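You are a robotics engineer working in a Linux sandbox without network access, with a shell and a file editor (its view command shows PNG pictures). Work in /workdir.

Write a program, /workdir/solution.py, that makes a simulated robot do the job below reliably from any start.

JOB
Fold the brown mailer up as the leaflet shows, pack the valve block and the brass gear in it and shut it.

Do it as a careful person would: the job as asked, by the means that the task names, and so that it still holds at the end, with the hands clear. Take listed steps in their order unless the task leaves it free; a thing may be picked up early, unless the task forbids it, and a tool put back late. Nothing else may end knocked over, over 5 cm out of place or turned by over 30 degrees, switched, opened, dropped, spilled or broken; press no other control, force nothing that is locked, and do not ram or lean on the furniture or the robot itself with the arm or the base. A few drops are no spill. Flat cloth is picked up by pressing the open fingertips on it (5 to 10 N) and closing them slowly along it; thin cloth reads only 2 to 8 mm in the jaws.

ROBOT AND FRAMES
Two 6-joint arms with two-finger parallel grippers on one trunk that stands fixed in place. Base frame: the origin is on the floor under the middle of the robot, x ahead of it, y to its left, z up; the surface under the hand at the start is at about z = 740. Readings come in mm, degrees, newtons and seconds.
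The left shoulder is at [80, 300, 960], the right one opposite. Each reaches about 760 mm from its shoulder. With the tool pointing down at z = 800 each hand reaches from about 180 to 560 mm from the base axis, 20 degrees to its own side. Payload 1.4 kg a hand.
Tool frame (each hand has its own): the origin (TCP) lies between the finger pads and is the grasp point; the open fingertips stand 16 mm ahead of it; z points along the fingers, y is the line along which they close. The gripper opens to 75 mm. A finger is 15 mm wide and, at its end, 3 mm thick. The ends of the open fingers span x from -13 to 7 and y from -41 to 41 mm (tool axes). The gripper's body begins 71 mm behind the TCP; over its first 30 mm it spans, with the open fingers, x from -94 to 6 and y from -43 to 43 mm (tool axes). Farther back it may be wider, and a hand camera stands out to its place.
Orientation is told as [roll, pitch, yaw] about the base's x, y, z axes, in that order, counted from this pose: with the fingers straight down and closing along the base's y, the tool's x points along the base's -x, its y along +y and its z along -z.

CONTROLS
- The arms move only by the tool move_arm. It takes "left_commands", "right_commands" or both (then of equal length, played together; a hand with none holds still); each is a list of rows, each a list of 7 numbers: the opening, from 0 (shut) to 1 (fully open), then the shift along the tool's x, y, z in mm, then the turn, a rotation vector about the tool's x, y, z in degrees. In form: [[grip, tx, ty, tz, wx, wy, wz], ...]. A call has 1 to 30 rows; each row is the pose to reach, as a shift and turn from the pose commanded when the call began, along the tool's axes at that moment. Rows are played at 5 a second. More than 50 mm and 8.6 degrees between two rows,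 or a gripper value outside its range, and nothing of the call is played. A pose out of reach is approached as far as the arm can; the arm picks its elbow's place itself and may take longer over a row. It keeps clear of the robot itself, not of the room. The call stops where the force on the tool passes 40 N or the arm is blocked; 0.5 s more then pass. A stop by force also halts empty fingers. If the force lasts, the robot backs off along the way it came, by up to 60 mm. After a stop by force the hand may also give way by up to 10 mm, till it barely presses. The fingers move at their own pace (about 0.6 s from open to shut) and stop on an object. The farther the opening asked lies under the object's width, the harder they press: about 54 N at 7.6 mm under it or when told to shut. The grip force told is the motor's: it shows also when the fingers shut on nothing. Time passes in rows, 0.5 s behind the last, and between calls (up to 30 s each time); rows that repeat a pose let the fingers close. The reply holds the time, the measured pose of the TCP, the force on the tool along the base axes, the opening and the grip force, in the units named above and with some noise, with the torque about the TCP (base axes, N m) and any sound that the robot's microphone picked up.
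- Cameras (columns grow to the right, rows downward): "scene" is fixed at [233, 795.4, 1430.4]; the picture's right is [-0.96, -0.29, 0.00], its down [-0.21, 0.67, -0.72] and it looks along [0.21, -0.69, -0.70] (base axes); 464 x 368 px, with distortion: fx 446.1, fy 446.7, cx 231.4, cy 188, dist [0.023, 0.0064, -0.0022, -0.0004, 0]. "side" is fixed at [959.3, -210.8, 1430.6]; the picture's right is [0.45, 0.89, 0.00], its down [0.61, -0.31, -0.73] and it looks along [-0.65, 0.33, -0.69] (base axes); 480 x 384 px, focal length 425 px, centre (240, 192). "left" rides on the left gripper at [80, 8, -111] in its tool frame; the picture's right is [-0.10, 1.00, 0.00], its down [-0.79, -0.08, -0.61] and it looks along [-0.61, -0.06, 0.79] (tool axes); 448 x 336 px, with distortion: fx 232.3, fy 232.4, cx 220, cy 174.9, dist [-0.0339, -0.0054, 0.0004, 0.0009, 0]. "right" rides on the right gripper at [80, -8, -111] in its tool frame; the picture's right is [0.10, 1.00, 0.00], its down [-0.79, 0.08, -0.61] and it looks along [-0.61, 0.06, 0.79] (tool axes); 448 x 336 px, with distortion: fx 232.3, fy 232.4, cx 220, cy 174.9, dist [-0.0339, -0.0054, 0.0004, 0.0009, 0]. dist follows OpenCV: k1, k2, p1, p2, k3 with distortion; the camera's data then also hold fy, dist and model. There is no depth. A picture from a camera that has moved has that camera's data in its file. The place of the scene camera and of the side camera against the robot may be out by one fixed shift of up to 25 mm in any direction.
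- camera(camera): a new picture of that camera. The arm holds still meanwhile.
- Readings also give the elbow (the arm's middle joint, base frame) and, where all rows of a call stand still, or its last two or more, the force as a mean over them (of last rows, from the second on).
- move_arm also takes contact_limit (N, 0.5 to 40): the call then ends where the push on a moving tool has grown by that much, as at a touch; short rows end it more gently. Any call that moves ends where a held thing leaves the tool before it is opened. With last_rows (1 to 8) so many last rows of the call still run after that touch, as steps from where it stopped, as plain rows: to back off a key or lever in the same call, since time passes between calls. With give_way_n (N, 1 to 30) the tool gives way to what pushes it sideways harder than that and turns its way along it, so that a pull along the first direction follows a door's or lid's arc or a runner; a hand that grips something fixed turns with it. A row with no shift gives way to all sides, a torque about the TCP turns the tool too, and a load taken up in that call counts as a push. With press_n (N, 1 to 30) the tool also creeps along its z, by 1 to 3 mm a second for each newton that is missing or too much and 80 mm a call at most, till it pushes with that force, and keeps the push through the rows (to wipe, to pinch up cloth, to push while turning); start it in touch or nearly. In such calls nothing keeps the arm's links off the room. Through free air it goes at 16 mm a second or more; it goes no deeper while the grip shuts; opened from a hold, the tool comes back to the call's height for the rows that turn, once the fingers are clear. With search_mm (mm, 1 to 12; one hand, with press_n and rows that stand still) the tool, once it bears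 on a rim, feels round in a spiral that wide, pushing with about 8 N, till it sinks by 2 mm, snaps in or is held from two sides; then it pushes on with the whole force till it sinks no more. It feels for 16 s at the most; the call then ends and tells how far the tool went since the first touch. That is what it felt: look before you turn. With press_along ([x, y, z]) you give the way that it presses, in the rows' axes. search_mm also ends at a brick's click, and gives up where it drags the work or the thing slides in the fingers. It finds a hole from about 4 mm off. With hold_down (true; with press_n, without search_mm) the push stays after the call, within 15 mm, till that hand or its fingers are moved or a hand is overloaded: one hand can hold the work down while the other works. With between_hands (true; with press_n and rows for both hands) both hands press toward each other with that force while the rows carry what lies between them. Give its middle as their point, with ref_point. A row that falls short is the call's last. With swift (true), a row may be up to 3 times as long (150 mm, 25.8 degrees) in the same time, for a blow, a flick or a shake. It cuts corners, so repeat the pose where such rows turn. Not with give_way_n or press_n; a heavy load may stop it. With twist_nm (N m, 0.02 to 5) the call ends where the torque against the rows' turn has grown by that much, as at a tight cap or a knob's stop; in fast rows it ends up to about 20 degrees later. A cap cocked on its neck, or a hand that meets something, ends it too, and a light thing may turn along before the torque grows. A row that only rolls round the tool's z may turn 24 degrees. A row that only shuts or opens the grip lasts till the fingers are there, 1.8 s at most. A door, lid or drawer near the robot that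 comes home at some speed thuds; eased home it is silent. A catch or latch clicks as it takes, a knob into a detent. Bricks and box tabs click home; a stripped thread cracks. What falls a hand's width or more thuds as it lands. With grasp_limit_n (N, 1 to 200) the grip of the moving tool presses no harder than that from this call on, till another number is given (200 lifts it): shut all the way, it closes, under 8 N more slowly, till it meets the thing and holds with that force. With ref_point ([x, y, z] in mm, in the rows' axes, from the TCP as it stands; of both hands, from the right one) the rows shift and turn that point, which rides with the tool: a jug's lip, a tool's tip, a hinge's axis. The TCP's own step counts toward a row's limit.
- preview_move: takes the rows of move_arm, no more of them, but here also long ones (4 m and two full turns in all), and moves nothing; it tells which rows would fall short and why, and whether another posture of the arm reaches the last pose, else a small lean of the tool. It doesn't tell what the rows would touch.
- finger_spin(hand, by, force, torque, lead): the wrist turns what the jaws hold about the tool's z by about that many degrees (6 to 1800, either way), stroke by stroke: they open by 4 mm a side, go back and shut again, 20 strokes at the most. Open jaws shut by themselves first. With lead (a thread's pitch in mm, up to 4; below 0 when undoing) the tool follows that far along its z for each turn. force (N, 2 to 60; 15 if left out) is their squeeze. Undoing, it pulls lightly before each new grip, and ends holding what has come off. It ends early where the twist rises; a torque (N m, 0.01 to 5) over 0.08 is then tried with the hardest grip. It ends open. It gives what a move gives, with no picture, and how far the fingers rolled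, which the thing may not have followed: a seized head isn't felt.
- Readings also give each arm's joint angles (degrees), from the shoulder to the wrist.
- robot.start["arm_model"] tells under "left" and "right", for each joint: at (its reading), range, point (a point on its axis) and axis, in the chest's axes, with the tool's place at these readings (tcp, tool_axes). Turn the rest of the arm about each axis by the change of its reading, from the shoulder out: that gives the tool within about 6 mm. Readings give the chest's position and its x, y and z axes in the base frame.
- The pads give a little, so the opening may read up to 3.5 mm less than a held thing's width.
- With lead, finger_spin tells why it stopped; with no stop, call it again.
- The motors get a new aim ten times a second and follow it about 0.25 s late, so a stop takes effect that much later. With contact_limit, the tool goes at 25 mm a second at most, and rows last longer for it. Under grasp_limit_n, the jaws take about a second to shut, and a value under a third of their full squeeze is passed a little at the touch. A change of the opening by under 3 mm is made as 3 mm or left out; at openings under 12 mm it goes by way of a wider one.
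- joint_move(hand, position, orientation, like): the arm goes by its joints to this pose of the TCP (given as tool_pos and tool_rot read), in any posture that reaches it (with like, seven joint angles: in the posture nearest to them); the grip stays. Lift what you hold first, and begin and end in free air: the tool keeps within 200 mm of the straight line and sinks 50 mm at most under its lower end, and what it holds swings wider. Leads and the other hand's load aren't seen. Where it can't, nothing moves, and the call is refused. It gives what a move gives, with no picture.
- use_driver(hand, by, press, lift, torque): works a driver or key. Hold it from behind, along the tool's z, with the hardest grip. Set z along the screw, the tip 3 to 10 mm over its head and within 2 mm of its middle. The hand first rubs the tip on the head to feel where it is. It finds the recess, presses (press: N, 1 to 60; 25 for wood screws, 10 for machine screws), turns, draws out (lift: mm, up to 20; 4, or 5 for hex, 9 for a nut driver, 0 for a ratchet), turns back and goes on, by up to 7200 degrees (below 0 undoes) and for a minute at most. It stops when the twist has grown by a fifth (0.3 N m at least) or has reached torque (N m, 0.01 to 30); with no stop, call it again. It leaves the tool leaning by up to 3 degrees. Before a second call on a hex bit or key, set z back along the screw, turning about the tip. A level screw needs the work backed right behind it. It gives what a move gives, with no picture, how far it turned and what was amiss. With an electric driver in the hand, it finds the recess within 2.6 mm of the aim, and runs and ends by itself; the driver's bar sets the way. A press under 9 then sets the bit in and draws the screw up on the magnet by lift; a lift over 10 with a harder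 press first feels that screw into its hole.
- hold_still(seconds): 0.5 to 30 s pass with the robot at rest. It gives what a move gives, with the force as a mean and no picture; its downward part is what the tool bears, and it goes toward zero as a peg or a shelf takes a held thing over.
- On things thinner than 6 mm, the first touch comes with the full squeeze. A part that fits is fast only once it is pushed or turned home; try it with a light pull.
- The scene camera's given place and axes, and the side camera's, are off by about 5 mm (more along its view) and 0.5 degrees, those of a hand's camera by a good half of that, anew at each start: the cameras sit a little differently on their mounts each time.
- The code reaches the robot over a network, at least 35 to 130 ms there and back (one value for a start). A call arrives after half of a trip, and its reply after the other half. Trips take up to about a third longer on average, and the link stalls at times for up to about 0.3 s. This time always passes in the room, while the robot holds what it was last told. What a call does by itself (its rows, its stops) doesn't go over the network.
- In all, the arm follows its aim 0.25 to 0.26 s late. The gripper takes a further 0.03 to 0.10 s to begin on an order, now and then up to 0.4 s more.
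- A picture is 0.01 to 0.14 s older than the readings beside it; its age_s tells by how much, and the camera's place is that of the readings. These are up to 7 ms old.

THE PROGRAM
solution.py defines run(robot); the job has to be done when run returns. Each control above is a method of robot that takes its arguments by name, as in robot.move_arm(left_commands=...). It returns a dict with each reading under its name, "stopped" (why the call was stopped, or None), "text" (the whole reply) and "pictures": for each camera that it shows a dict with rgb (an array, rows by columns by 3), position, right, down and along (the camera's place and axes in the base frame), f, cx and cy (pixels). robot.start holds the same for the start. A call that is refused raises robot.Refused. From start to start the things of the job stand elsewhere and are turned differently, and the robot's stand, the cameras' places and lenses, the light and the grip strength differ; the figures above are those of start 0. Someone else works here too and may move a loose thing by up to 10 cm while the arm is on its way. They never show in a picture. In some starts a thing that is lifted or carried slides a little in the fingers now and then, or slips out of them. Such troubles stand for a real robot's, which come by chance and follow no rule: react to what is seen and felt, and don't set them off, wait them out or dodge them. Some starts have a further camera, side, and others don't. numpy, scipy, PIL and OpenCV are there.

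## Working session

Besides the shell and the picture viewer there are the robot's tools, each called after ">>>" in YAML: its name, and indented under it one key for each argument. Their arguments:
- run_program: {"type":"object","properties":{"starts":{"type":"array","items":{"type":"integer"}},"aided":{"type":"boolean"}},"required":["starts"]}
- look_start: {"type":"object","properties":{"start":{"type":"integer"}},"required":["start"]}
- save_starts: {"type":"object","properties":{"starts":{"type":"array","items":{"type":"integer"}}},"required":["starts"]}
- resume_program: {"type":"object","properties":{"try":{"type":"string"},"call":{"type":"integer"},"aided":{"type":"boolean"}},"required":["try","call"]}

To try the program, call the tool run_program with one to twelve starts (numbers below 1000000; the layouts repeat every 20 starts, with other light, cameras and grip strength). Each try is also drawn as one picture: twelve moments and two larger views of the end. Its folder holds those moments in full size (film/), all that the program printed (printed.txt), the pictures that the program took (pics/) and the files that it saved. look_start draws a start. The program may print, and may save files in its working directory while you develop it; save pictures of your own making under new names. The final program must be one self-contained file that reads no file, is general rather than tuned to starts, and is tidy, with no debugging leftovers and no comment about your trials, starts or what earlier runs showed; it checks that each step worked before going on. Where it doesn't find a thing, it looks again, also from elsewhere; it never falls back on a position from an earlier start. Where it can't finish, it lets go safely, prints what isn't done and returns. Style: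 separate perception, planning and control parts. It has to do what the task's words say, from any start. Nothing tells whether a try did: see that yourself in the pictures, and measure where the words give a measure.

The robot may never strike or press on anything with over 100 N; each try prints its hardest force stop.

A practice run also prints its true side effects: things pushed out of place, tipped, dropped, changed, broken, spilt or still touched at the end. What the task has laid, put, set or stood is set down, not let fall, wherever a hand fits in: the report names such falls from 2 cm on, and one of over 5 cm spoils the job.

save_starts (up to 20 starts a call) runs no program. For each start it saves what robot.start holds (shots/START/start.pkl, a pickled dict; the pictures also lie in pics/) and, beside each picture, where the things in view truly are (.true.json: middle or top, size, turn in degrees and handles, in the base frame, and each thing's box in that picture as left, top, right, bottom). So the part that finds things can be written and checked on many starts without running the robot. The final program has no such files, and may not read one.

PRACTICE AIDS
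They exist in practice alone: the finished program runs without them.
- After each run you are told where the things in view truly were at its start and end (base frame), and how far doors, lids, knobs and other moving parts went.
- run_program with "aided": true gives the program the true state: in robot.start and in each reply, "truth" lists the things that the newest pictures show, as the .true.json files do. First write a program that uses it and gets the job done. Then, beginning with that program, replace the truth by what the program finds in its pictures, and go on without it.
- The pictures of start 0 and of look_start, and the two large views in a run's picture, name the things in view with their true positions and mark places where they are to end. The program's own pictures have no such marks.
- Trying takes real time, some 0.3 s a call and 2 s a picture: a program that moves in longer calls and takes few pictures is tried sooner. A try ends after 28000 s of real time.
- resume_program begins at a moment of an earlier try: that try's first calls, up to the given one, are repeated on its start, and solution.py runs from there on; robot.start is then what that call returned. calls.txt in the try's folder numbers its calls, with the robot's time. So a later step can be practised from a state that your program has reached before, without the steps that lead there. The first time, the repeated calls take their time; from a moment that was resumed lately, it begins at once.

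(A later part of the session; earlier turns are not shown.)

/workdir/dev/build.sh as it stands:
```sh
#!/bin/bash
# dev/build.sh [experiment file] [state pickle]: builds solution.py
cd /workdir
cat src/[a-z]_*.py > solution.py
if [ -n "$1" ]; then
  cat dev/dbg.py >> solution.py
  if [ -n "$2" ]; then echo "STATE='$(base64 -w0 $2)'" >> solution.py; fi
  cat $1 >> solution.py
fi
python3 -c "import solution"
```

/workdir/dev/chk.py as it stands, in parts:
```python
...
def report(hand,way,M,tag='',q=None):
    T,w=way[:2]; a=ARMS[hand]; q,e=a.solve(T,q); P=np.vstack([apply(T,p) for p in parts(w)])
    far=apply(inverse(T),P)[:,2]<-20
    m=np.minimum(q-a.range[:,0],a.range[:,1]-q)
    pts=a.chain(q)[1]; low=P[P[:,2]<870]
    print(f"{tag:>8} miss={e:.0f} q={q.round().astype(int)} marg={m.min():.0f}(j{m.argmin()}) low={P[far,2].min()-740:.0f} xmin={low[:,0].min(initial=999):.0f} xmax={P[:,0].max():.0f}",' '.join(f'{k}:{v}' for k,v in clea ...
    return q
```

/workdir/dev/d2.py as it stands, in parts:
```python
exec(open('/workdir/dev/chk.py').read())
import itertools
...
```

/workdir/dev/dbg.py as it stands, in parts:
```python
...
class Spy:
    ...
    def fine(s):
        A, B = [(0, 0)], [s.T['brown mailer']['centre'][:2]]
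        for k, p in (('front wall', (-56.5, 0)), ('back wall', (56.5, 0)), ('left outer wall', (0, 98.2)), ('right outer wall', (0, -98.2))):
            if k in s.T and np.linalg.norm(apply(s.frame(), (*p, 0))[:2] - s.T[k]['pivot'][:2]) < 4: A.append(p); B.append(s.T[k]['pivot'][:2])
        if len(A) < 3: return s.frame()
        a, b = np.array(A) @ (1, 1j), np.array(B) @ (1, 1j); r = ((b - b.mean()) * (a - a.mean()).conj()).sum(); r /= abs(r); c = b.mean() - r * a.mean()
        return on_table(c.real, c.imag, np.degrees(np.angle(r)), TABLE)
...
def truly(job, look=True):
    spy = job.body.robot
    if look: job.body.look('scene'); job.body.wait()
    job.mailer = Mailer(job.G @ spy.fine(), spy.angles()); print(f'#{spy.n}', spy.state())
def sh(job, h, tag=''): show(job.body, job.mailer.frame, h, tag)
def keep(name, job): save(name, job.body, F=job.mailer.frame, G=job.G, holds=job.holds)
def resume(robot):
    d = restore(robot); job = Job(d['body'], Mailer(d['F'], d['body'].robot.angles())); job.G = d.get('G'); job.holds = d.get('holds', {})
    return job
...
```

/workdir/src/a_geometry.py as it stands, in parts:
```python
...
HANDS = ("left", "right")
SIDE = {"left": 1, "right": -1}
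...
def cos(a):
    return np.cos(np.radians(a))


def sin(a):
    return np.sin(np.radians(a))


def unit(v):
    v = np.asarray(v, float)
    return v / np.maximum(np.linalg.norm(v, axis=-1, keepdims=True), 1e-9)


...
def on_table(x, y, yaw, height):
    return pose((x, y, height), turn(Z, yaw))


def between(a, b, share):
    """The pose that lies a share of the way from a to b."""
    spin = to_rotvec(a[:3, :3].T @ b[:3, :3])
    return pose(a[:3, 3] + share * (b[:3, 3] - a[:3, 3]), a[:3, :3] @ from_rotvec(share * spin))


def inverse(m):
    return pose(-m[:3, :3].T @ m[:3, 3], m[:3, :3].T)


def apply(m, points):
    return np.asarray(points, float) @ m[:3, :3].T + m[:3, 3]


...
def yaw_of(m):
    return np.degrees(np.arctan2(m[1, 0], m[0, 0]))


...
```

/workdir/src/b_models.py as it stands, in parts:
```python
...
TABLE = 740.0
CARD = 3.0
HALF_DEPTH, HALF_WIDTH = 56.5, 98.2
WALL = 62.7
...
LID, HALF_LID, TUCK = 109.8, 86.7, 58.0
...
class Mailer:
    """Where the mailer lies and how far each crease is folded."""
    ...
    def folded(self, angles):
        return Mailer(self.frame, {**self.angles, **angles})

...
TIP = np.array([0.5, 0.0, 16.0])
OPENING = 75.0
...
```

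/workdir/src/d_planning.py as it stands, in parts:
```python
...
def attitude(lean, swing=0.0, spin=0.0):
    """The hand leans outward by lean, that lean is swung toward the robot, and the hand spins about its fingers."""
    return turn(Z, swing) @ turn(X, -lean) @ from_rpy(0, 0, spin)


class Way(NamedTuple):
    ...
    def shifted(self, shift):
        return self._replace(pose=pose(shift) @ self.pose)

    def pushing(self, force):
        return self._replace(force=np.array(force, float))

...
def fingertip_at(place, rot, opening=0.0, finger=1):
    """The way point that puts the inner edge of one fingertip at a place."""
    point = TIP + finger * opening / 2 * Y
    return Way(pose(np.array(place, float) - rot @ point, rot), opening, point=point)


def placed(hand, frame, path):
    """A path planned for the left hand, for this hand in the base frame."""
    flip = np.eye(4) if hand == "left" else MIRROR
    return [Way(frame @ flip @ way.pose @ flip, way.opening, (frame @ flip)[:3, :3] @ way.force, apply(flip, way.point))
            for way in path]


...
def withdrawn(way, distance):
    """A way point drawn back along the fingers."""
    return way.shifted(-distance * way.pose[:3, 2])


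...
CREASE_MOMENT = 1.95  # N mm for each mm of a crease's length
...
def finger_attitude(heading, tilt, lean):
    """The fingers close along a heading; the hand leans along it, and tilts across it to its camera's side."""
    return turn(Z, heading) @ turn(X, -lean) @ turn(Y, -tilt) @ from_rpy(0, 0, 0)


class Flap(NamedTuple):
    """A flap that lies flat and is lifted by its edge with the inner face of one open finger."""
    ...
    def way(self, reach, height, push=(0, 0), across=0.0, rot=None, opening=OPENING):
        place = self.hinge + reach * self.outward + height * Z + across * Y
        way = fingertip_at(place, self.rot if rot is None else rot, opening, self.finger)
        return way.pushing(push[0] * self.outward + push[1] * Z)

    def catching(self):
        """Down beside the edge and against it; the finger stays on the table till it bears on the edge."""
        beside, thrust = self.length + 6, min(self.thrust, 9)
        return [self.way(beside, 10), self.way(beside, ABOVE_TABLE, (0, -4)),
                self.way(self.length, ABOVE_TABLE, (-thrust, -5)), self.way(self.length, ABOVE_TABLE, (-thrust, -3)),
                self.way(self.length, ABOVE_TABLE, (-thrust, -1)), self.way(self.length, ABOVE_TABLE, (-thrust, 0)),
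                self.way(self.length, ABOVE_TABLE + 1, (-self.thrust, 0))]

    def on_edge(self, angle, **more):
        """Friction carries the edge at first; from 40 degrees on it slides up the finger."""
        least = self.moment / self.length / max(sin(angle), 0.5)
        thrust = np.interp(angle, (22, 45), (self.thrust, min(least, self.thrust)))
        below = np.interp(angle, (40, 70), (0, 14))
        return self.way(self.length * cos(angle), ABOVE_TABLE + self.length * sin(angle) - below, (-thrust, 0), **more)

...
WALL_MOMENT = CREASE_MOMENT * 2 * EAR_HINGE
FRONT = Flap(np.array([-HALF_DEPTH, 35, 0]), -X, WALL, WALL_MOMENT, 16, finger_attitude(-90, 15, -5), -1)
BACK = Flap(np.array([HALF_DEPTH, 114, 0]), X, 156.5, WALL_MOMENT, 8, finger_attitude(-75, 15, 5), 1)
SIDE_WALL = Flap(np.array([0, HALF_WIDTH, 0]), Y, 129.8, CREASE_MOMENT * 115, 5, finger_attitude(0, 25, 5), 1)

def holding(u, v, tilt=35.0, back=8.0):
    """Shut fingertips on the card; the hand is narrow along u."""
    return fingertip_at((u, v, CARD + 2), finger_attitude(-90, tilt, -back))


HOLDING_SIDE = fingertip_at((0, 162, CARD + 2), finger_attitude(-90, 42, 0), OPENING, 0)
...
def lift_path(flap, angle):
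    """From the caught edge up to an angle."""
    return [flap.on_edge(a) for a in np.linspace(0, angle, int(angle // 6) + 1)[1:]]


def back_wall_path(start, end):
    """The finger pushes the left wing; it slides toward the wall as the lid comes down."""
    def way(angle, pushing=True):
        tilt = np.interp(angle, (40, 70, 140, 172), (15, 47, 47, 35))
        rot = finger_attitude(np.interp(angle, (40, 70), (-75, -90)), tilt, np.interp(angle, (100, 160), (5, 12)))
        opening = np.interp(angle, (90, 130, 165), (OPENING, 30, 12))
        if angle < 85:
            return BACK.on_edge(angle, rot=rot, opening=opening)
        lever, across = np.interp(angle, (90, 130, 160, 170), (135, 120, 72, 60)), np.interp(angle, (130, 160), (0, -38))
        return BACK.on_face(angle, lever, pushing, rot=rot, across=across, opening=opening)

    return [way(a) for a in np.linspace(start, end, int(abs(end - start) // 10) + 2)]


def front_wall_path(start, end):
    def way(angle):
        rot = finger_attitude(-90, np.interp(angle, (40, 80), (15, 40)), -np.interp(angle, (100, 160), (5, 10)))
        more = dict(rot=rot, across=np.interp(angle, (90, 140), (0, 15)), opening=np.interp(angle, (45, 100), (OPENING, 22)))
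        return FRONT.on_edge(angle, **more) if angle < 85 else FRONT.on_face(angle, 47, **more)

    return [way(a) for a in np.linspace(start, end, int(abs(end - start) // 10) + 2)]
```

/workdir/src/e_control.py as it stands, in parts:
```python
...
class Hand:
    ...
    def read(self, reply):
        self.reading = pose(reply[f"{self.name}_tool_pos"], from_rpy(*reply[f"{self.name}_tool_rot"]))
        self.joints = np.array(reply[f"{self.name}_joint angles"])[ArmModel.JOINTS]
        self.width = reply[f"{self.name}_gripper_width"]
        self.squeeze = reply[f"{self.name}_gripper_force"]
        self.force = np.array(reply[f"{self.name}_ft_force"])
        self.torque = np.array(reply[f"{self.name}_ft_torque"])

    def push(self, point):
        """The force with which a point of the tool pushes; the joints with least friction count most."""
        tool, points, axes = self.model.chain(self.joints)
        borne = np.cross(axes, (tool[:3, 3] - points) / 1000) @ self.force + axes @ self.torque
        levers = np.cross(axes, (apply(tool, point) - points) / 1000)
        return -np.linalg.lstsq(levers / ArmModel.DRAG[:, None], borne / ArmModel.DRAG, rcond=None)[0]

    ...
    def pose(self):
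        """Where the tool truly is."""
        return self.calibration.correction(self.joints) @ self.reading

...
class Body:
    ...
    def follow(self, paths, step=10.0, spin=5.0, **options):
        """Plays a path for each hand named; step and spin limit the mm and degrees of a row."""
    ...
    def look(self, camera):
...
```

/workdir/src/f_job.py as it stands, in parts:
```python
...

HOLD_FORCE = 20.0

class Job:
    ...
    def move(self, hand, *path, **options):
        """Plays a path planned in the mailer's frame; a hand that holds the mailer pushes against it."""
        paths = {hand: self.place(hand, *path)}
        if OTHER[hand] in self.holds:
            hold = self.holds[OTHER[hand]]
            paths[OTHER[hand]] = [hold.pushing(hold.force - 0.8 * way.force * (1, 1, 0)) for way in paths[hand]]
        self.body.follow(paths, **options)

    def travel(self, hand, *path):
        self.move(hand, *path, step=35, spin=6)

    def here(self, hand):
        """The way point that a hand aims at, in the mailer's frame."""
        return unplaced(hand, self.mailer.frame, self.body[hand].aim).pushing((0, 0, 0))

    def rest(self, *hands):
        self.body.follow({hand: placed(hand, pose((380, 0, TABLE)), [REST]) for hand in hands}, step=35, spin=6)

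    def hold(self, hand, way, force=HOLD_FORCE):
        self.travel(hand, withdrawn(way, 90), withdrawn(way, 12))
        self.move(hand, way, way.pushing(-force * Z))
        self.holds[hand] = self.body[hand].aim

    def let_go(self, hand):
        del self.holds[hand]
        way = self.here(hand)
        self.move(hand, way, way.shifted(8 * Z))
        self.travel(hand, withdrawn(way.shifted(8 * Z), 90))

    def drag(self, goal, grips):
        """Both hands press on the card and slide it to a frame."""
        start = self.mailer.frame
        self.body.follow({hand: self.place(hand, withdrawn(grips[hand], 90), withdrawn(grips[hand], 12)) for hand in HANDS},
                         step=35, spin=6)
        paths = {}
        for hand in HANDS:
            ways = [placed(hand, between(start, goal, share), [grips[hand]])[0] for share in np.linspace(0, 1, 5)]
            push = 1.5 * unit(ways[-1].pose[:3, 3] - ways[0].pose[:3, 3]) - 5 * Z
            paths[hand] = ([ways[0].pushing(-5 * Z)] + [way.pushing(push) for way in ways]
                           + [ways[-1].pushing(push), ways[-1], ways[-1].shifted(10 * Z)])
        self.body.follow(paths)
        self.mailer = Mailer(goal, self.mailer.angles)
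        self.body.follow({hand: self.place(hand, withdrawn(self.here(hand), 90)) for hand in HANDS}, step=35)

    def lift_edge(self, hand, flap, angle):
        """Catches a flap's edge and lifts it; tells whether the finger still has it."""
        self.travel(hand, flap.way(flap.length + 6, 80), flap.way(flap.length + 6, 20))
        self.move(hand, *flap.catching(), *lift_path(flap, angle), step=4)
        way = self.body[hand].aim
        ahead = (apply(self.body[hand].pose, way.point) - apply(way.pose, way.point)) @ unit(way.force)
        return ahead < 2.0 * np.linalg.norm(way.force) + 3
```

View /workdir/start0/pics/000_scene.png

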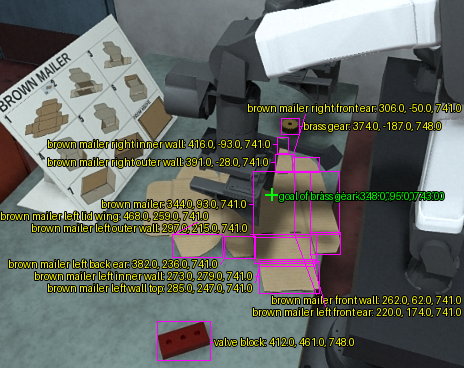

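```bash
cd /workdir && cat > dev/x9.py <<'EOF'
def main(robot):
    job = resume(robot); body = job.body; spy = body.robot; spy.n = 30
    job.G = job.mailer.frame @ inverse(spy.fine())
    job.rest(*HANDS); body.look('scene')
    r = lambda v: ' '.join(f'{x:.0f}' for x in v)
    for k, (rot, z, down, side, step) in enumerate(((attitude(15), 3.5, 4, 3, 10), (attitude(15), 3.5, 2, 1.5, 10), (attitude(15), 3.5, 4, 3, 25), (attitude(15), 3.5, 9, 5, 10), (attitude(40), 4.5, 4, 3, 10), (finger_attitude(-90, 20, 0), 4.5, 4, 3, 10))):
        a = spy.fine(); F = job.G @ a; dx = -60 if a[0, 3] > 345 else 60
        g = {h: placed(h, F, [fingertip_at((10, 130, z), rot, 0, 0)])[0] for h in HANDS}
        body.follow({h: [g[h].shifted(40 * Z), g[h].shifted(10 * Z)] for h in HANDS}, step=35, spin=6)
        body.follow({h: [g[h].pushing(-down * Z)] * 2 for h in HANDS})
        t0 = {h: apply(body[h].pose, TIP) for h in HANDS}; a = spy.fine()
        f = np.sign(dx) * side * X - down * Z
        body.follow({h: [g[h].pushing(f), g[h].shifted(dx * X).pushing(f)] for h in HANDS}, step=step)
        b = spy.fine()
        print(k, dx, 'blank', (b - a)[:2, 3], round(yaw_of(b) - yaw_of(a), 1), *[f"| tip {r(apply(body[h].pose, TIP) - t0[h])} P {r(body[h].push(TIP))}" for h in HANDS])
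        body.follow({h: [g[h].shifted(dx * X), g[h].shifted(dx * X + 30 * Z)] for h in HANDS})
    job.mailer = Mailer(job.G @ spy.fine())
    job.drag(on_table(310, 0, 0, TABLE), {h: fingertip_at((10, 130, 3.5), attitude(15), 0, 0) for h in HANDS})
    job.mailer = Mailer(job.G @ spy.fine()); job.rest('left')
    keep('s2', job)
    job.hold('right', holding(-5, 5, 35, 18)); flap = BACK
    job.mailer = Mailer(job.G @ spy.fine())
    job.travel('left', flap.way(flap.length + 6, 80), flap.way(flap.length + 6, 20))
    for w in flap.catching() + lift_path(flap, 18): job.move('left', w, step=4); sh(job, 'left')
EOF
dev/build.sh dev/x9.py runs/018_start17/s1.pkl
```

```text
(no output)
```

>>> resume_program:
  try: "018_start17"
  call: 30
  aided: true

```text
start 17: the program ran to its end; ended at 103 s after 43 calls; force stops 0; side effects: mailer is still touched; picture: runs/029_start17/film.png
truly, at the start (base frame, mm): brown mailer middle [379.0, 4.0, 741.0], turned -98.0 degrees; valve block middle [484.0, 325.0, 748.0], turned -75.0 degrees; brown mailer inside top [383.0, 3.0, 743.0], turned -98.0 degrees; brass gear middle [558.0, -288.0, 748.0], turned 89.0 degrees; brown mailer right inner wall middle [351.0, -194.0, 741.0], turned to 0.0 degrees (shut 90.0, open 0.0); brown mailer left inner wall middle [406.0, 201.0, 741.0], turned to 0.0 degrees (shut 90.0, open 0.0); brown mailer right wall top middle [356.0, -160.0, 741.0], turned to 0.0 degrees (shut 90.0, open 0.0); brown mailer left wall top middle [402.0, 167.0, 741.0], turned to 0.0 degrees (shut 90.0, open 0.0); brown mailer right outer wall middle [360.0, -125.0, 741.0], turned to -0.0 degrees (shut 90.0, open 0.0); brown mailer right front ear middle [276.0, -103.0,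 741.0], turned to -0.0 degrees (shut 90.0, open 0.0); brown mailer left front ear middle [310.0, 135.0, 741.0], turned to -0.0 degrees (shut 90.0, open 0.0)
truly, at the end (base frame, mm): brown mailer middle [312.0, 1.0, 741.0], turned -99.0 degrees; valve block middle [484.0, 325.0, 748.0], turned -75.0 degrees; brown mailer inside top [316.0, 0.0, 743.0], turned -99.0 degrees; brass gear middle [558.0, -288.0, 748.0], turned 89.0 degrees; brown mailer left back ear middle [416.0, 106.0, 742.0], turned to 0.0 degrees (shut 90.0, open 0.0); brown mailer left lid wing middle [501.0, 84.0, 742.0], turned to -0.0 degrees (shut 90.0, open 0.0); brown mailer front wall middle [225.0, 14.0, 742.0], turned to 0.0 degrees (shut 90.0, open 0.0); brown mailer back wall middle [399.0, -12.0, 742.0], turned to 0.0 degrees (shut 90.0, open 0.0); brown mailer right outer wall middle [292.0, -128.0, 742.0], turned to 0.0 degrees (shut 90.0, open 0.0); brown mailer right front ear middle [208.0, -105.0, 742.0], turned to 0.0 degrees (shut 90.0, open 0.0); brown mailer lid middle [484.0, -25.0, 742.0], turned to -0.0 degrees (shut 90.0, open 0.0); brown mailer right back ear middle [380.0, -131.0, 742.0], turned to 0.0 degrees (shut 90.0, open 0.0); brown mailer left outer wall middle [331.0, 129.0, 742.0], turned to 0.0 degrees (shut 90.0, open 0.0); brown mailer right wall top middle [287.0, -162.0, 742.0], turned to 0.2 degrees (shut 90.0, open 0.0); brown mailer left wall top middle [337.0, 164.0, 742.0], turned to 0.2 degrees (shut 90.0, open 0.0); brown mailer left front ear middle [244.0, 132.0, 742.0], turned to 0.0 degrees (shut 90.0, open 0.0)
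truly, parts that move: brown mailer right inner wall turns from 90 (shut) to 0 (open) degrees: 0 at the start, 0 to 0 on the way, 0 at the end; brown mailer left inner wall turns from 90 (shut) to 0 (open) degrees: 0 at the start, 0 to 0 on the way, 0 at the end; brown mailer right wall top turns from 90 (shut) to 0 (open) degrees: 0 at the start, 0 to 0.2 on the way, 0.2 at the end; brown mailer left wall top turns from 90 (shut) to 0 (open) degrees: 0 at the start, 0 to 0.2 on the way, 0.2 at the end; brown mailer right outer wall turns from 90 (shut) to 0 (open) degrees: -0 at the start, -0 to -0 on the way, 0 at the end; brown mailer right front ear turns from 90 (shut) to 0 (open) degrees: -0 at the start, -0 to -0 on the way, 0 at the end; brown mailer left front ear turns from 90 (shut) to 0 (open) degrees: -0 at the start, -0 to -0 on the way, 0 at the end; brown mailer left outer wall turns from 90 (shut) to 0 (open) degrees: -0 at the start, -0 to -0 on the way, 0 at the end
0 -60 blank [-52.8  -3. ] 1.6 | tip -63 -1 1 P -4 -1 -5 | tip -72 -6 1 P -3 -1 1
1 60 blank [7.2 1.5] -2.1 | tip 66 -1 0 P 3 -0 -2 | tip 70 2 1 P 3 1 1
2 60 blank [42.  -1.7] -4.7 | tip 67 -4 0 P 6 -0 -5 | tip 74 3 0 P 3 -1 -2
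3 -60 blank [-47.4   1. ] -0.6 | tip -57 0 0 P -8 -3 -15 | tip -59 0 1 P -6 3 -13
4 60 blank [36.6  3.3] -7.6 | tip 67 -0 0 P 5 1 -3 | tip 74 -1 0 P 3 -0 -2
5 -60 blank [-42.4  -0.4] -0.9 | tip -49 -1 0 P -5 -0 -7 | tip -56 1 1 P -5 -1 -2
SAVED s2 60
#64  l tip=219.6 112.2 10.5 err=0.6 -1.8 0.5 P=-0.2 0.4 -1.5 w=75/0 | [312, 1, 741] y-9 t0 
#65  l tip=216.2 113.2 -0.3 err=-2.8 -0.8 -2.3 P=5.3 -1.4 -9.4 w=75/0 | [312, 1, 741] y-9 t0 
#66  l tip=211.1 111.6 -1.1 err=-1.9 -2.4 -3.1 P=-6.9 -1.0 -9.1 w=75/0 | [312, 1, 741] y-9 t0 
#67  l tip=207.0 113.5 -0.9 err=-6.0 -0.5 -2.9 P=-1.3 -3.1 -7.3 w=75/0 | [312, 1, 741] y-9 t0 
#68  l tip=204.7 118.7 0.0 err=-8.3 4.7 -2.0 P=-8.4 -1.5 -7.2 w=75/0 | [312, 1, 741] y-9 t0 
#69  l tip=204.9 118.5 0.2 err=-8.1 4.5 -1.8 P=-1.1 -3.1 -2.4 w=75/0 | [312, 1, 741] y-9 t0 
#70  l tip=205.1 118.8 0.2 err=-7.9 4.8 -2.8 P=-5.6 -1.9 -2.7 w=75/0 | [312, 1, 741] y-9 t0 
#71  l tip=165.6 119.5 9.9 err=-46.5 5.5 -8.4 P=-1.4 0.2 2.8 w=75/0 | [312, 1, 741] y-9 t0 
#72  l tip=163.6 118.7 26.3 err=-46.0 4.7 -8.3 P=-1.6 0.8 2.2 w=75/0 | [312, 1, 741] y-9 t0 
#73  l tip=158.3 118.1 42.9 err=-47.1 4.1 -7.5 P=-5.3 1.0 1.7 w=75/0 | [312, 1, 741] y-9 t0
```

```bash
cd /workdir
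cat > dev/x9.py <<'EOF'
def main(robot):
    job = resume(robot); body = job.body; spy = body.robot
    job.hold('right', holding(-5, 5, 35, 18)); body.look('scene')
    side = BACK._replace(hinge=np.array([186, HALF_LID, 0]), outward=Y, length=54.3)
    for tag, flap, step in (('slow', BACK, 1.5), ('tilt0', BACK._replace(rot=finger_attitude(-75, 0, 5)), 4), ('f4', BACK._replace(thrust=4), 4), ('f14', BACK._replace(thrust=14), 4),
                            ('lean2', BACK._replace(rot=finger_attitude(-75, 15, 3)), 4), ('lean10', BACK._replace(rot=finger_attitude(-75, 15, 10)), 4),
                            ('side', side._replace(rot=finger_attitude(0, 15, 5)), 4), ('side10', side._replace(rot=finger_attitude(0, 5, 10)), 4)):
        job.mailer = Mailer(job.G @ spy.fine())
        job.travel('left', flap.way(flap.length + 8, 40), flap.way(flap.length + 6, 20))
        job.move('left', *flap.catching(), step=4); sh(job, 'left', tag)
        for z in (6, 18):
            job.move('left', flap.way(flap.length, z, (-flap.thrust, 0)), step=step); sh(job, 'left')
        job.move('left', job.here('left'), job.here('left').shifted(10 * flap.outward))
EOF
dev/build.sh dev/x9.py runs/029_start17/s2.pkl
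```

```text
(no output)
```

>>> resume_program:
  try: "029_start17"
  call: 60
  aided: true

```text
start 17: the program ran to its end; ended at 100 s after 9 calls; force stops 0; side effects: mailer is still touched; picture: runs/030_start17/film.png
truly, at the start (base frame, mm): brown mailer middle [379.0, 4.0, 741.0], turned -98.0 degrees; valve block middle [484.0, 325.0, 748.0], turned -75.0 degrees; brown mailer inside top [383.0, 3.0, 743.0], turned -98.0 degrees; brass gear middle [558.0, -288.0, 748.0], turned 89.0 degrees; brown mailer right inner wall middle [351.0, -194.0, 741.0], turned to 0.0 degrees (shut 90.0, open 0.0); brown mailer left inner wall middle [406.0, 201.0, 741.0], turned to 0.0 degrees (shut 90.0, open 0.0); brown mailer right wall top middle [356.0, -160.0, 741.0], turned to 0.0 degrees (shut 90.0, open 0.0); brown mailer left wall top middle [402.0, 167.0, 741.0], turned to 0.0 degrees (shut 90.0, open 0.0); brown mailer right outer wall middle [360.0, -125.0, 741.0], turned to -0.0 degrees (shut 90.0, open 0.0); brown mailer right front ear middle [276.0, -103.0, 741.0], turned to -0.0 degrees (shut 90.0, open 0.0); brown mailer left front ear middle [310.0, 135.0, 741.0], turned to -0.0 degrees (shut 90.0, open 0.0)
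truly, at the end (base frame, mm): brown mailer middle [312.0, 1.0, 741.0], turned -99.0 degrees; valve block middle [484.0, 325.0, 748.0], turned -75.0 degrees; brown mailer inside top [316.0, 0.0, 743.0], turned -99.0 degrees; brass gear middle [558.0, -288.0, 748.0], turned 89.0 degrees; brown mailer left lid wing middle [501.0, 84.0, 742.0], turned to -0.0 degrees (shut 90.0, open 0.0); brown mailer front wall middle [225.0, 14.0, 742.0], turned to 0.0 degrees (shut 90.0, open 0.0); brown mailer back wall middle [399.0, -12.0, 742.0], turned to 0.0 degrees (shut 90.0, open 0.0); brown mailer left back ear middle [416.0, 106.0, 742.0], turned to 0.0 degrees (shut 90.0, open 0.0); brown mailer right outer wall middle [292.0, -128.0, 742.0], turned to 0.0 degrees (shut 90.0, open 0.0); brown mailer lid middle [485.0, -25.0, 742.0], turned to -0.0 degrees (shut 90.0, open 0.0); brown mailer right front ear middle [208.0, -105.0, 742.0], turned to 0.0 degrees (shut 90.0, open 0.0); brown mailer tuck flap middle [566.0, -38.0, 742.0], turned to 0.0 degrees (shut 90.0, open 0.0); brown mailer right back ear middle [380.0, -131.0, 742.0], turned to 0.0 degrees (shut 90.0, open 0.0); brown mailer left outer wall middle [332.0, 129.0, 742.0], turned to 0.0 degrees (shut 90.0, open 0.0); brown mailer right wall top middle [287.0, -162.0, 742.0], turned to 0.2 degrees (shut 90.0, open 0.0); brown mailer left front ear middle [244.0, 133.0, 742.0], turned to 0.0 degrees (shut 90.0, open 0.0)
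truly, parts that move: brown mailer right inner wall turns from 90 (shut) to 0 (open) degrees: 0 at the start, 0 to 0 on the way, 0 at the end; brown mailer left inner wall turns from 90 (shut) to 0 (open) degrees: 0 at the start, 0 to 0 on the way, 0 at the end; brown mailer right wall top turns from 90 (shut) to 0 (open) degrees: 0 at the start, 0 to 0.2 on the way, 0.2 at the end; brown mailer left wall top turns from 90 (shut) to 0 (open) degrees: 0 at the start, 0 to 0.2 on the way, 0.2 at the end; brown mailer right outer wall turns from 90 (shut) to 0 (open) degrees: -0 at the start, -0 to -0 on the way, 0 at the end; brown mailer right front ear turns from 90 (shut) to 0 (open) degrees: -0 at the start, -0 to -0 on the way, 0 at the end; brown mailer left front ear turns from 90 (shut) to 0 (open) degrees: -0 at the start, -0 to -0 on the way, 0 at the end; brown mailer left outer wall turns from 90 (shut) to 0 (open) degrees: -0 at the start, -0 to -0 on the way, 0 at the end
#65 slow l tip=205.8 117.1 0.5 err=-7.2 3.1 -2.5 P=-9.6 -1.6 -2.6 w=75/0 | [312, 1, 741] y-9 t0 
#66  l tip=204.5 120.0 2.2 err=-8.5 6.0 -3.8 P=-9.2 -1.3 0.4 w=75/1 | [312, 1, 741] y-9 t0 
#67  l tip=167.4 119.0 10.9 err=-45.6 5.0 -7.1 P=1.3 -0.3 0.5 w=75/0 | [312, 1, 741] y-9 t0 
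#69 EXTRA {'left hand out of reach, approached as far as the arm can': 'row 3 (row 3: joint 4 at its end (1 is at the shoulder); short by 8.0 mm and 5.0 degrees)'} None
line 746, in travel
    self.move(hand, *path, step=35, spin=6)
    ~~~~~~~~~^^^^^^^^^^^^^^^^^^^^^^^^^^^^^^
  File "solution.py", line 743, in move
    self.body.follow(paths, **options)
    ~~~~~~~~~~~~~~~~^^^^^^^^^^^^^^^^^^
  File "solution.py", line 689, in follow
    self._send(self.robot.move_arm, paths, **arguments, **options)
    ~~~~~~~~~~^^^^^^^^^^^^^^^^^^^^^^^^^^^^^^^^^^^^^^^^^^^^^^^^^^^^
  File "solution.py", line 675, in _send
    raise Trouble(f"a move did not get through ({reason})")
<run_path>.Trouble: a move did not get through (left hand out of reach, approached as far as the arm can: row 3 (row 3: joint 4 at its end (1 is at the shoulder); short by 8.0 mm and 5.0 degrees))
```

```bash
cd /workdir && cat > dev/x9.py <<'EOF'
def main(robot):
    job = resume(robot); body = job.body; spy = body.robot
    job.hold('right', holding(-5, 5, 35, 18)); body.look('scene')
    side = BACK._replace(hinge=np.array([183, HALF_LID, 0]), outward=Y, length=54.3)
    for tag, flap, step in (('side', side._replace(rot=finger_attitude(0, 20, 5), thrust=5), 4), ('side8', side._replace(rot=finger_attitude(0, 20, 5)), 4), ('side10', side._replace(rot=finger_attitude(0, 20, 10)), 4)):
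        job.mailer = Mailer(job.G @ spy.fine())
        job.travel('left', flap.way(flap.length + 8, 40), flap.way(flap.length + 6, 20))
        job.move('left', *flap.catching(), step=4); sh(job, 'left', tag)
        for z in (6, 14, 22) + ((30, 40, 50, 60) if tag == 'side10' else ()):
            job.move('left', flap.way(flap.length, z, (-flap.thrust, 0)), step=step); sh(job, 'left')
        job.move('left', job.here('left'), job.here('left').shifted(10 * flap.outward))
EOF
dev/build.sh dev/x9.py runs/029_start17/s2.pkl
```

```text
(no output)
```

>>> resume_program:
  try: "029_start17"
  call: 60
  aided: true

```text
start 17: the program ran to its end; ended at 102 s after 11 calls; force stops 1, the hardest at 40 N; side effects: mailer is still touched; picture: runs/031_start17/film.png
truly, at the start (base frame, mm): brown mailer middle [379.0, 4.0, 741.0], turned -98.0 degrees; valve block middle [484.0, 325.0, 748.0], turned -75.0 degrees; brown mailer inside top [383.0, 3.0, 743.0], turned -98.0 degrees; brass gear middle [558.0, -288.0, 748.0], turned 89.0 degrees; brown mailer right inner wall middle [351.0, -194.0, 741.0], turned to 0.0 degrees (shut 90.0, open 0.0); brown mailer left inner wall middle [406.0, 201.0, 741.0], turned to 0.0 degrees (shut 90.0, open 0.0); brown mailer right wall top middle [356.0, -160.0, 741.0], turned to 0.0 degrees (shut 90.0, open 0.0); brown mailer left wall top middle [402.0, 167.0, 741.0], turned to 0.0 degrees (shut 90.0, open 0.0); brown mailer right outer wall middle [360.0, -125.0, 741.0], turned to -0.0 degrees (shut 90.0, open 0.0); brown mailer right front ear middle [276.0, -103.0, 741.0], turned to -0.0 degrees (shut 90.0, open 0.0); brown mailer left front ear middle [310.0, 135.0, 741.0], turned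 to -0.0 degrees (shut 90.0, open 0.0)
truly, at the end (base frame, mm): brown mailer middle [313.0, 2.0, 741.0], turned -102.0 degrees; valve block middle [484.0, 325.0, 748.0], turned -75.0 degrees; brown mailer inside top [317.0, 1.0, 743.0], turned -102.0 degrees; brass gear middle [558.0, -288.0, 748.0], turned 89.0 degrees; brown mailer left lid wing middle [507.0, 75.0, 742.0], turned to 0.6 degrees (shut 90.0, open 0.0); brown mailer front wall middle [227.0, 19.0, 742.0], turned to 0.0 degrees (shut 90.0, open 0.0); brown mailer left back ear middle [422.0, 102.0, 742.0], turned to 0.0 degrees (shut 90.0, open 0.0); brown mailer back wall middle [400.0, -16.0, 742.0], turned to 0.0 degrees (shut 90.0, open 0.0); brown mailer lid middle [484.0, -33.0, 742.0], turned to -0.0 degrees (shut 90.0, open 0.0); brown mailer right outer wall middle [287.0, -126.0, 742.0], turned to 0.0 degrees (shut 90.0, open 0.0); brown mailer right front ear middle [204.0, -98.0, 742.0], turned to 0.0 degrees (shut 90.0, open 0.0); brown mailer tuck flap middle [565.0, -50.0, 741.0], turned to -0.0 degrees (shut 90.0, open 0.0); brown mailer right back ear middle [374.0, -133.0, 742.0], turned to 0.0 degrees (shut 90.0, open 0.0); brown mailer left outer wall middle [339.0, 129.0, 742.0], turned to 0.0 degrees (shut 90.0, open 0.0); brown mailer right wall top middle [280.0, -160.0, 742.0], turned to 0.2 degrees (shut 90.0, open 0.0); brown mailer left front ear middle [253.0, 137.0, 742.0], turned to 0.0 degrees (shut 90.0, open 0.0)
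truly, parts that move: brown mailer right inner wall turns from 90 (shut) to 0 (open) degrees: 0 at the start, 0 to 0 on the way, 0 at the end; brown mailer left inner wall turns from 90 (shut) to 0 (open) degrees: 0 at the start, 0 to 0 on the way, 0 at the end; brown mailer right wall top turns from 90 (shut) to 0 (open) degrees: 0 at the start, 0 to 0.2 on the way, 0.2 at the end; brown mailer left wall top turns from 90 (shut) to 0 (open) degrees: 0 at the start, 0 to 0.2 on the way, 0.2 at the end; brown mailer right outer wall turns from 90 (shut) to 0 (open) degrees: -0 at the start, -0 to -0 on the way, 0 at the end; brown mailer right front ear turns from 90 (shut) to 0 (open) degrees: -0 at the start, -0 to -0 on the way, 0 at the end; brown mailer left front ear turns from 90 (shut) to 0 (open) degrees: -0 at the start, -0 to -0 on the way, 0 at the end; brown mailer right back ear turns from 90 (shut) to 0 (open) degrees: 0 at the start, 0 to 0 on the way, 0 at the end
#65 side l tip=179.6 135.7 2.3 err=-3.4 -5.3 -0.7 P=-0.4 -3.9 0.7 w=75/0 | [312, 1, 741] y-9 t0 
#66  l tip=180.1 135.7 4.2 err=-2.9 -5.3 -1.8 P=-4.7 -1.0 1.9 w=75/0 | [312, 1, 741] y-9 t0 lw=2
#67  l tip=179.9 135.6 12.3 err=-3.1 -5.4 -1.7 P=-0.2 -3.7 2.5 w=75/0 | [312, 1, 741] y-9 t0 lw=7
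#68  l tip=179.3 135.2 19.0 err=-3.7 -5.8 -3.0 P=-0.7 -2.3 2.2 w=75/0 | [312, 1, 741] y-9 t0 B=3 lw=10
#71 EXTRA {'stops so far': '1, the hardest at 40 N'} stopped in row 12 (right hand): the force on the tool passed its limit at 40 N (the readings are from after the stop); the commanded pose is now the measured one
flap.catching(), step=4); sh(job, 'left', tag)
    ~~~~~~~~^^^^^^^^^^^^^^^^^^^^^^^^^^^^^^^^^^
  File "solution.py", line 743, in move
    self.body.follow(paths, **options)
    ~~~~~~~~~~~~~~~~^^^^^^^^^^^^^^^^^^
  File "solution.py", line 689, in follow
    self._send(self.robot.move_arm, paths, **arguments, **options)
    ~~~~~~~~~~^^^^^^^^^^^^^^^^^^^^^^^^^^^^^^^^^^^^^^^^^^^^^^^^^^^^
  File "solution.py", line 675, in _send
    raise Trouble(f"a move did not get through ({reason})")
<run_path>.Trouble: a move did not get through (stopped in row 12 (right hand): the force on the tool passed its limit at 40 N (the readings are from after the stop); the commanded pose is now the measured one)
```

```bash
cd /workdir
python3 - <<'EOF'
import re
s=open('src/d_planning.py').read()
s=s.replace("""BACK = Flap(np.array([HALF_DEPTH, 114, 0]), X, 156.5, WALL_MOMENT, 8, finger_attitude(-75, 15, 5), 1)
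""","""WING = Flap(np.array([183, HALF_LID, 0]), Y, 54.3, CREASE_MOMENT * 100, 5, finger_attitude(0, 22, 5), 1)
""")
a=s.index('def back_wall_path'); b=s.index('def front_wall_path')
s=s[:a]+'''def on_lid(angle, lever, v, bend=6.0):
    """A place on the lid's outer face while the back wall stands at an angle, and the push that holds it there."""
    outward = np.array([sin(angle + bend), 0, -cos(angle + bend)])
    place = (np.array([HALF_DEPTH + WALL * cos(angle), v, CARD / 2 + WALL * sin(angle)])
             + (lever - WALL) * np.cross(outward, Y) + CARD / 2 * outward)
    return place, -outward * WALL_MOMENT / lever


def under_wing_path():
    """One open finger slides in under the raised wing."""
    rot = attitude(66, 12)
    return [fingertip_at((180, v, z), rot, OPENING) for v, z in ((160, 50), (156, 6), (104, 6))]


def back_wall_raising(start, end):
    """That finger carries the lid up; the hand turns with it."""
    def way(angle):
        share = np.interp(angle, (5, 90), (0, 1))
        rot = between(pose(rot=attitude(66, 12)), pose(rot=finger_attitude(-90, 48, 0)), share)[:3, :3]
        place, push = on_lid(angle, 124, np.interp(angle, (4, 25), (100, 78)), min(6, angle / 2))
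        return fingertip_at(place + np.interp(angle, (4, 25), (6, 0)) * Z, rot, OPENING).pushing(push)

    return [way(a) for a in np.linspace(start, end, int(abs(end - start) // 8) + 2)]


def back_wall_creasing(start, end):
    """Shut fingers press the lid down over the floor."""
    def way(angle):
        rot = finger_attitude(-90, np.interp(angle, (60, 150), (60, 35)), np.interp(angle, (60, 110, 160), (-8, 10, 10)))
        place, push = on_lid(angle, np.interp(angle, (130, 170), (120, 100)), 70)
        return fingertip_at(place - 3.5 * unit(push), rot).pushing(push)

    return [way(a) for a in np.linspace(start, end, int(abs(end - start) // 10) + 2)]


'''+s[b:]
open('src/d_planning.py','w').write(s)
s=open('src/f_job.py').read()
s=s.replace("HOLD_FORCE = 20.0","HOLD_FORCE = 18.0")
s=s.replace("""        self.move(hand, way, way.pushing(-force * Z))
        self.holds[hand] = self.body[hand].aim
""","""        self.move(hand, way, way.pushing(-0.6 * force * Z))
        borne = -self.body[hand].push(way.point)[2]
        self.move(hand, way.pushing(-np.clip(1.6 * force - borne, 0.3 * force, 1.6 * force) * Z))
        self.holds[hand] = self.body[hand].aim
""")
s=s.replace("""            push = 1.5 * unit(ways[-1].pose[:3, 3] - ways[0].pose[:3, 3]) - 5 * Z
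            paths[hand] = ([ways[0].pushing(-5 * Z)]""","""            push = 5.5 * unit(ways[-1].pose[:3, 3] - ways[0].pose[:3, 3]) - 8 * Z
            paths[hand] = ([ways[0].pushing(-8 * Z)]""")
open('src/f_job.py','w').write(s)
EOF
cat > dev/c1.py <<'EOF'
exec(open('/workdir/dev/chk.py').read())
for x0 in (260,420):
    F=on_table(x0,0,0,TABLE); M=Mailer(F); q=None; print('x0',x0)
    for w,a in zip([WING.way(60,40),WING.way(54,2),WING.on_edge(60)],(0,0,60)): q=report('left',placed('left',F,[w])[0],M.folded({'left wing':a}),'wing',q)
    for w in under_wing_path(): q=report('left',placed('left',F,[w])[0],M.folded({'left wing':25}),'under',q)
    for a in (10,25,50,75,105): q=report('left',placed('left',F,back_wall_raising(a,a))[0],M.folded({'left wing':25,'back':a,'lid':min(6,a/2)}),f'up{a}',q)
    report('right',placed('right',F,[holding(-5,5,35,18)])[0],M.folded({'back':105,'lid':6}),'hold')
F=on_table(370,0,0,TABLE); M=Mailer(F); q=None
for a in (45,60,90,120,150,170): q=report('left',placed('left',F,back_wall_creasing(a,a))[0],M.folded({'left wing':25,'back':a,'lid':6}),f'cr{a}',q)
for a in (90,130,170): report('right',placed('right',F,[HOLDING_SIDE])[0],M.folded({'back':a,'lid':6}),'hold')
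EOF
python3 dev/c1.py
```

```text
x0 260
    wing miss=0 q=[ 26  33 106  19  95  26] marg=69(j2) low=85 xmin=307 xmax=499 
    wing miss=0 q=[ 27  38 107  13  96  27] marg=68(j2) low=47 xmin=296 xmax=499 lid:3@A lw:-2@a
    wing miss=0 q=[ 30  36 101  22  97  30] marg=66(j3) low=85 xmin=307 xmax=499 lw:-1@a
   under miss=0 q=[ -3  42 109   8  26  22] marg=24(j4) low=55 xmin=318 xmax=523 
   under miss=0 q=[ -2  50 109   0  26  24] marg=24(j4) low=11 xmin=318 xmax=523 
   under miss=0 q=[  6  50 113 -17  29  38] marg=27(j4) low=11 xmin=318 xmax=523 lw:1@a
    up10 miss=0 q=[  8  44 114 -12  30  33] marg=28(j4) low=36 xmin=316 xmax=517 lid:5@a lw:-3@b
    up25 miss=0 q=[ 12  36 115  -4  32  17] marg=30(j4) low=66 xmin=313 xmax=513 lid:-3@a lw:-5@c
    up50 miss=0 q=[ 16  21 121  12  36 -14] marg=34(j4) low=114 xmin=308 xmax=475 lid:-3@a lw:-3@a
    up75 miss=0 q=[ 23   5 132  17  43 -39] marg=41(j4) low=128 xmin=300 xmax=399 lid:-1@a tuck:3@b lw:-1@a
   up105 miss=0 q=[ 33 -11 149  12  51 -46] marg=26(j2) low=129 xmin=202 xmax=309 lid:-1@a lw:-0@a
    hold miss=0 q=[ 58  23 148 -30  85 -36] marg=27(j2) low=38 xmin=173 xmax=277 floor:-1@a
x0 420
    wing miss=0 q=[19 68 40 49 92 19] marg=38(j2) low=85 xmin=467 xmax=659 
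    wing miss=0 q=[19 71 43 44 93 20] marg=41(j2) low=47 xmin=456 xmax=659 lid:3@A lw:-2@a
    wing miss=0 q=[22 76 25 57 94 22] marg=23(j2) low=85 xmin=467 xmax=659 lw:-1@a
   under miss=0 q=[-2 78 38 43 26 24] marg=24(j4) low=55 xmin=478 xmax=683 
   under miss=0 q=[-1 83 37 37 26 25] marg=24(j4) low=11 xmin=478 xmax=683 
   under miss=0 q=[ 4 79 46 23 29 35] marg=27(j4) low=11 xmin=478 xmax=683 lw:1@a
    up10 miss=0 q=[ 5 75 47 27 29 30] marg=27(j4) low=36 xmin=476 xmax=677 lid:5@a lw:-3@b
    up25 miss=0 q=[ 8 69 49 34 30 11] marg=28(j4) low=66 xmin=473 xmax=673 lid:-3@a lw:-5@c
    up50 miss=0 q=[ 11  54  64  42  34 -23] marg=32(j4) low=114 xmin=468 xmax=635 lid:-3@a lw:-3@a
    up75 miss=0 q=[ 15  37  87  39  40 -51] marg=38(j4) low=128 xmin=460 xmax=559 lid:-1@a tuck:3@b lw:-1@a
   up105 miss=0 q=[ 19  21 111  28  45 -63] marg=43(j4) low=129 xmin=362 xmax=469 lid:-1@a lw:-0@a
    hold miss=0 q=[ 37  37 119 -11  72 -53] marg=56(j2) low=38 xmin=333 xmax=437 floor:-1@a
    cr45 miss=0 q=[ 12  42  94  17  34 -68] marg=32(j4) low=61 xmin=461 xmax=550 lid:-4@a lw:-11@c
    cr60 miss=0 q=[ 13  35 101  16  34 -67] marg=32(j4) low=80 xmin=464 xmax=525 lid:-4@a lw:-8@b
    cr90 miss=0 q=[ 17  28 103  31  41 -63] marg=39(j4) low=120 xmin=405 xmax=478 lid:-2@B tuck:-6@C lw:-2@B
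   cr120 miss=0 q=[ 22  24 109  36  47 -59] marg=45(j4) low=123 xmin=362 xmax=436 lid:-1@A lw:4@A
   cr150 miss=0 q=[ 28  25 117  27  55 -55] marg=53(j4) low=93 xmin=312 xmax=401 lid:0@A
   cr170 miss=0 q=[ 28  30 120  19  55 -55] marg=53(j4) low=57 xmin=295 xmax=398 lid:0@a
    hold miss=0 q=[  9  31 127  14  49 -78] marg=40(j5) low=30 xmin=304 xmax=436 rw:0@C ro:2@a rr:-1@a ri:-0@A
    hold miss=0 q=[  9  31 127  14  49 -78] marg=40(j5) low=30 xmin=304 xmax=436 rw:6@c ro:2@a rr:-1@a ri:-0@A
    hold miss=0 q=[  9  31 127  14  49 -78] marg=40(j5) low=30 xmin=304 xmax=436 ro:2@a rr:-1@a ri:-0@A
```

```bash
cd /workdir && python3 - <<'EOF'
s=open('src/d_planning.py').read()
s=s.replace("np.interp(angle, (60, 150), (60, 35)), np.interp(angle, (60, 110, 160), (-8, 10, 10)))","np.interp(angle, (60, 150), (62, 35)), np.interp(angle, (50, 130), (35, 10)))")
open('src/d_planning.py','w').write(s)
EOF
sed -i 's/^for x0 in (260,420)/for x0 in ()/; s/on_table(370/on_table(420/' dev/c1.py; python3 dev/c1.py
cat > dev/x9.py <<'EOF'
def main(robot):
    job = resume(robot); body = job.body; spy = body.robot
    job.hold('right', holding(-5, 5, 35, 18)); truly(job); sh(job, 'right', 'hold')
    print(job.lift_edge('left', WING, 62)); sh(job, 'left', 'lift')
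    job.move('left', job.here('left'), job.here('left').shifted(30 * Y))
    p = under_wing_path(); job.travel('left', p[0]); job.move('left', *p[1:]); sh(job, 'left', 'under')
    for a, b in ((4, 12), (12, 25), (25, 50), (50, 80), (80, 105)): job.move('left', *back_wall_raising(a, b)); sh(job, 'left')
    job.move('left', *[w.pushing((0, 0, 0)) for w in back_wall_raising(100, 52)]); sh(job, 'left')
    job.travel('left', withdrawn(job.here('left'), 10).shifted(80 * Y)); sh(job, 'left', 'off')
    job.let_go('right'); truly(job); job.rest('left')
    job.drag(on_table(375, 0, 0, TABLE), {h: fingertip_at((-15, 135, 3.5), attitude(15, 15)) for h in HANDS}); truly(job)
    keep('s3', job)
    job.hold('right', HOLDING_SIDE); sh(job, 'right', 'hold')
    p = back_wall_creasing(42, 42)[0].pushing((0, 0, 0)); job.travel('left', p.shifted((0, 120, 30)), p.shifted((0, 100, 0)), p)
    for a, b in ((45, 65), (65, 90), (90, 120), (120, 150), (150, 165), (165, 172)): job.move('left', *back_wall_creasing(a, b)); sh(job, 'left')
    job.move('left', *[w.pushing((0, 0, 0)) for w in back_wall_creasing(168, 75)]); sh(job, 'left')
    job.travel('left', job.here('left').shifted(100 * Y)); job.let_go('right'); truly(job)
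    keep('s4', job)
EOF
dev/build.sh dev/x9.py runs/029_start17/s2.pkl
```

```text
    cr45 miss=54 q=[  9  78  29  77  24 -68] marg=11(j3) low=52 xmin=528 xmax=681 lid:-4@B tuck:3@b lw:-8@B
    cr60 miss=47 q=[  9  75  29  79  24 -68] marg=9(j3) low=71 xmin=504 xmax=649 lid:-1@A tuck:3@B lw:-1@A
    cr90 miss=0 q=[ 13  56  56  72  34 -68] marg=16(j3) low=110 xmin=455 xmax=575 lid:-1@A lw:1@A
   cr120 miss=0 q=[ 19  36  91  48  45 -63] marg=40(j3) low=120 xmin=401 xmax=493 lid:-1@A lw:4@A
   cr150 miss=0 q=[ 25  33 103  35  55 -60] marg=53(j4) low=93 xmin=362 xmax=451 lid:0@A
   cr170 miss=0 q=[ 25  38 106  28  55 -59] marg=53(j4) low=57 xmin=345 xmax=448 lid:0@a
    hold miss=0 q=[  8  38 113  22  48 -80] marg=38(j5) low=30 xmin=354 xmax=486 rw:0@C ro:2@a rr:-1@a ri:-0@A
    hold miss=0 q=[  8  38 113  22  48 -80] marg=38(j5) low=30 xmin=354 xmax=486 rw:6@c ro:2@a rr:-1@a ri:-0@A
    hold miss=0 q=[  8  38 113  22  48 -80] marg=38(j5) low=30 xmin=354 xmax=486 ro:2@a rr:-1@a ri:-0@A
```

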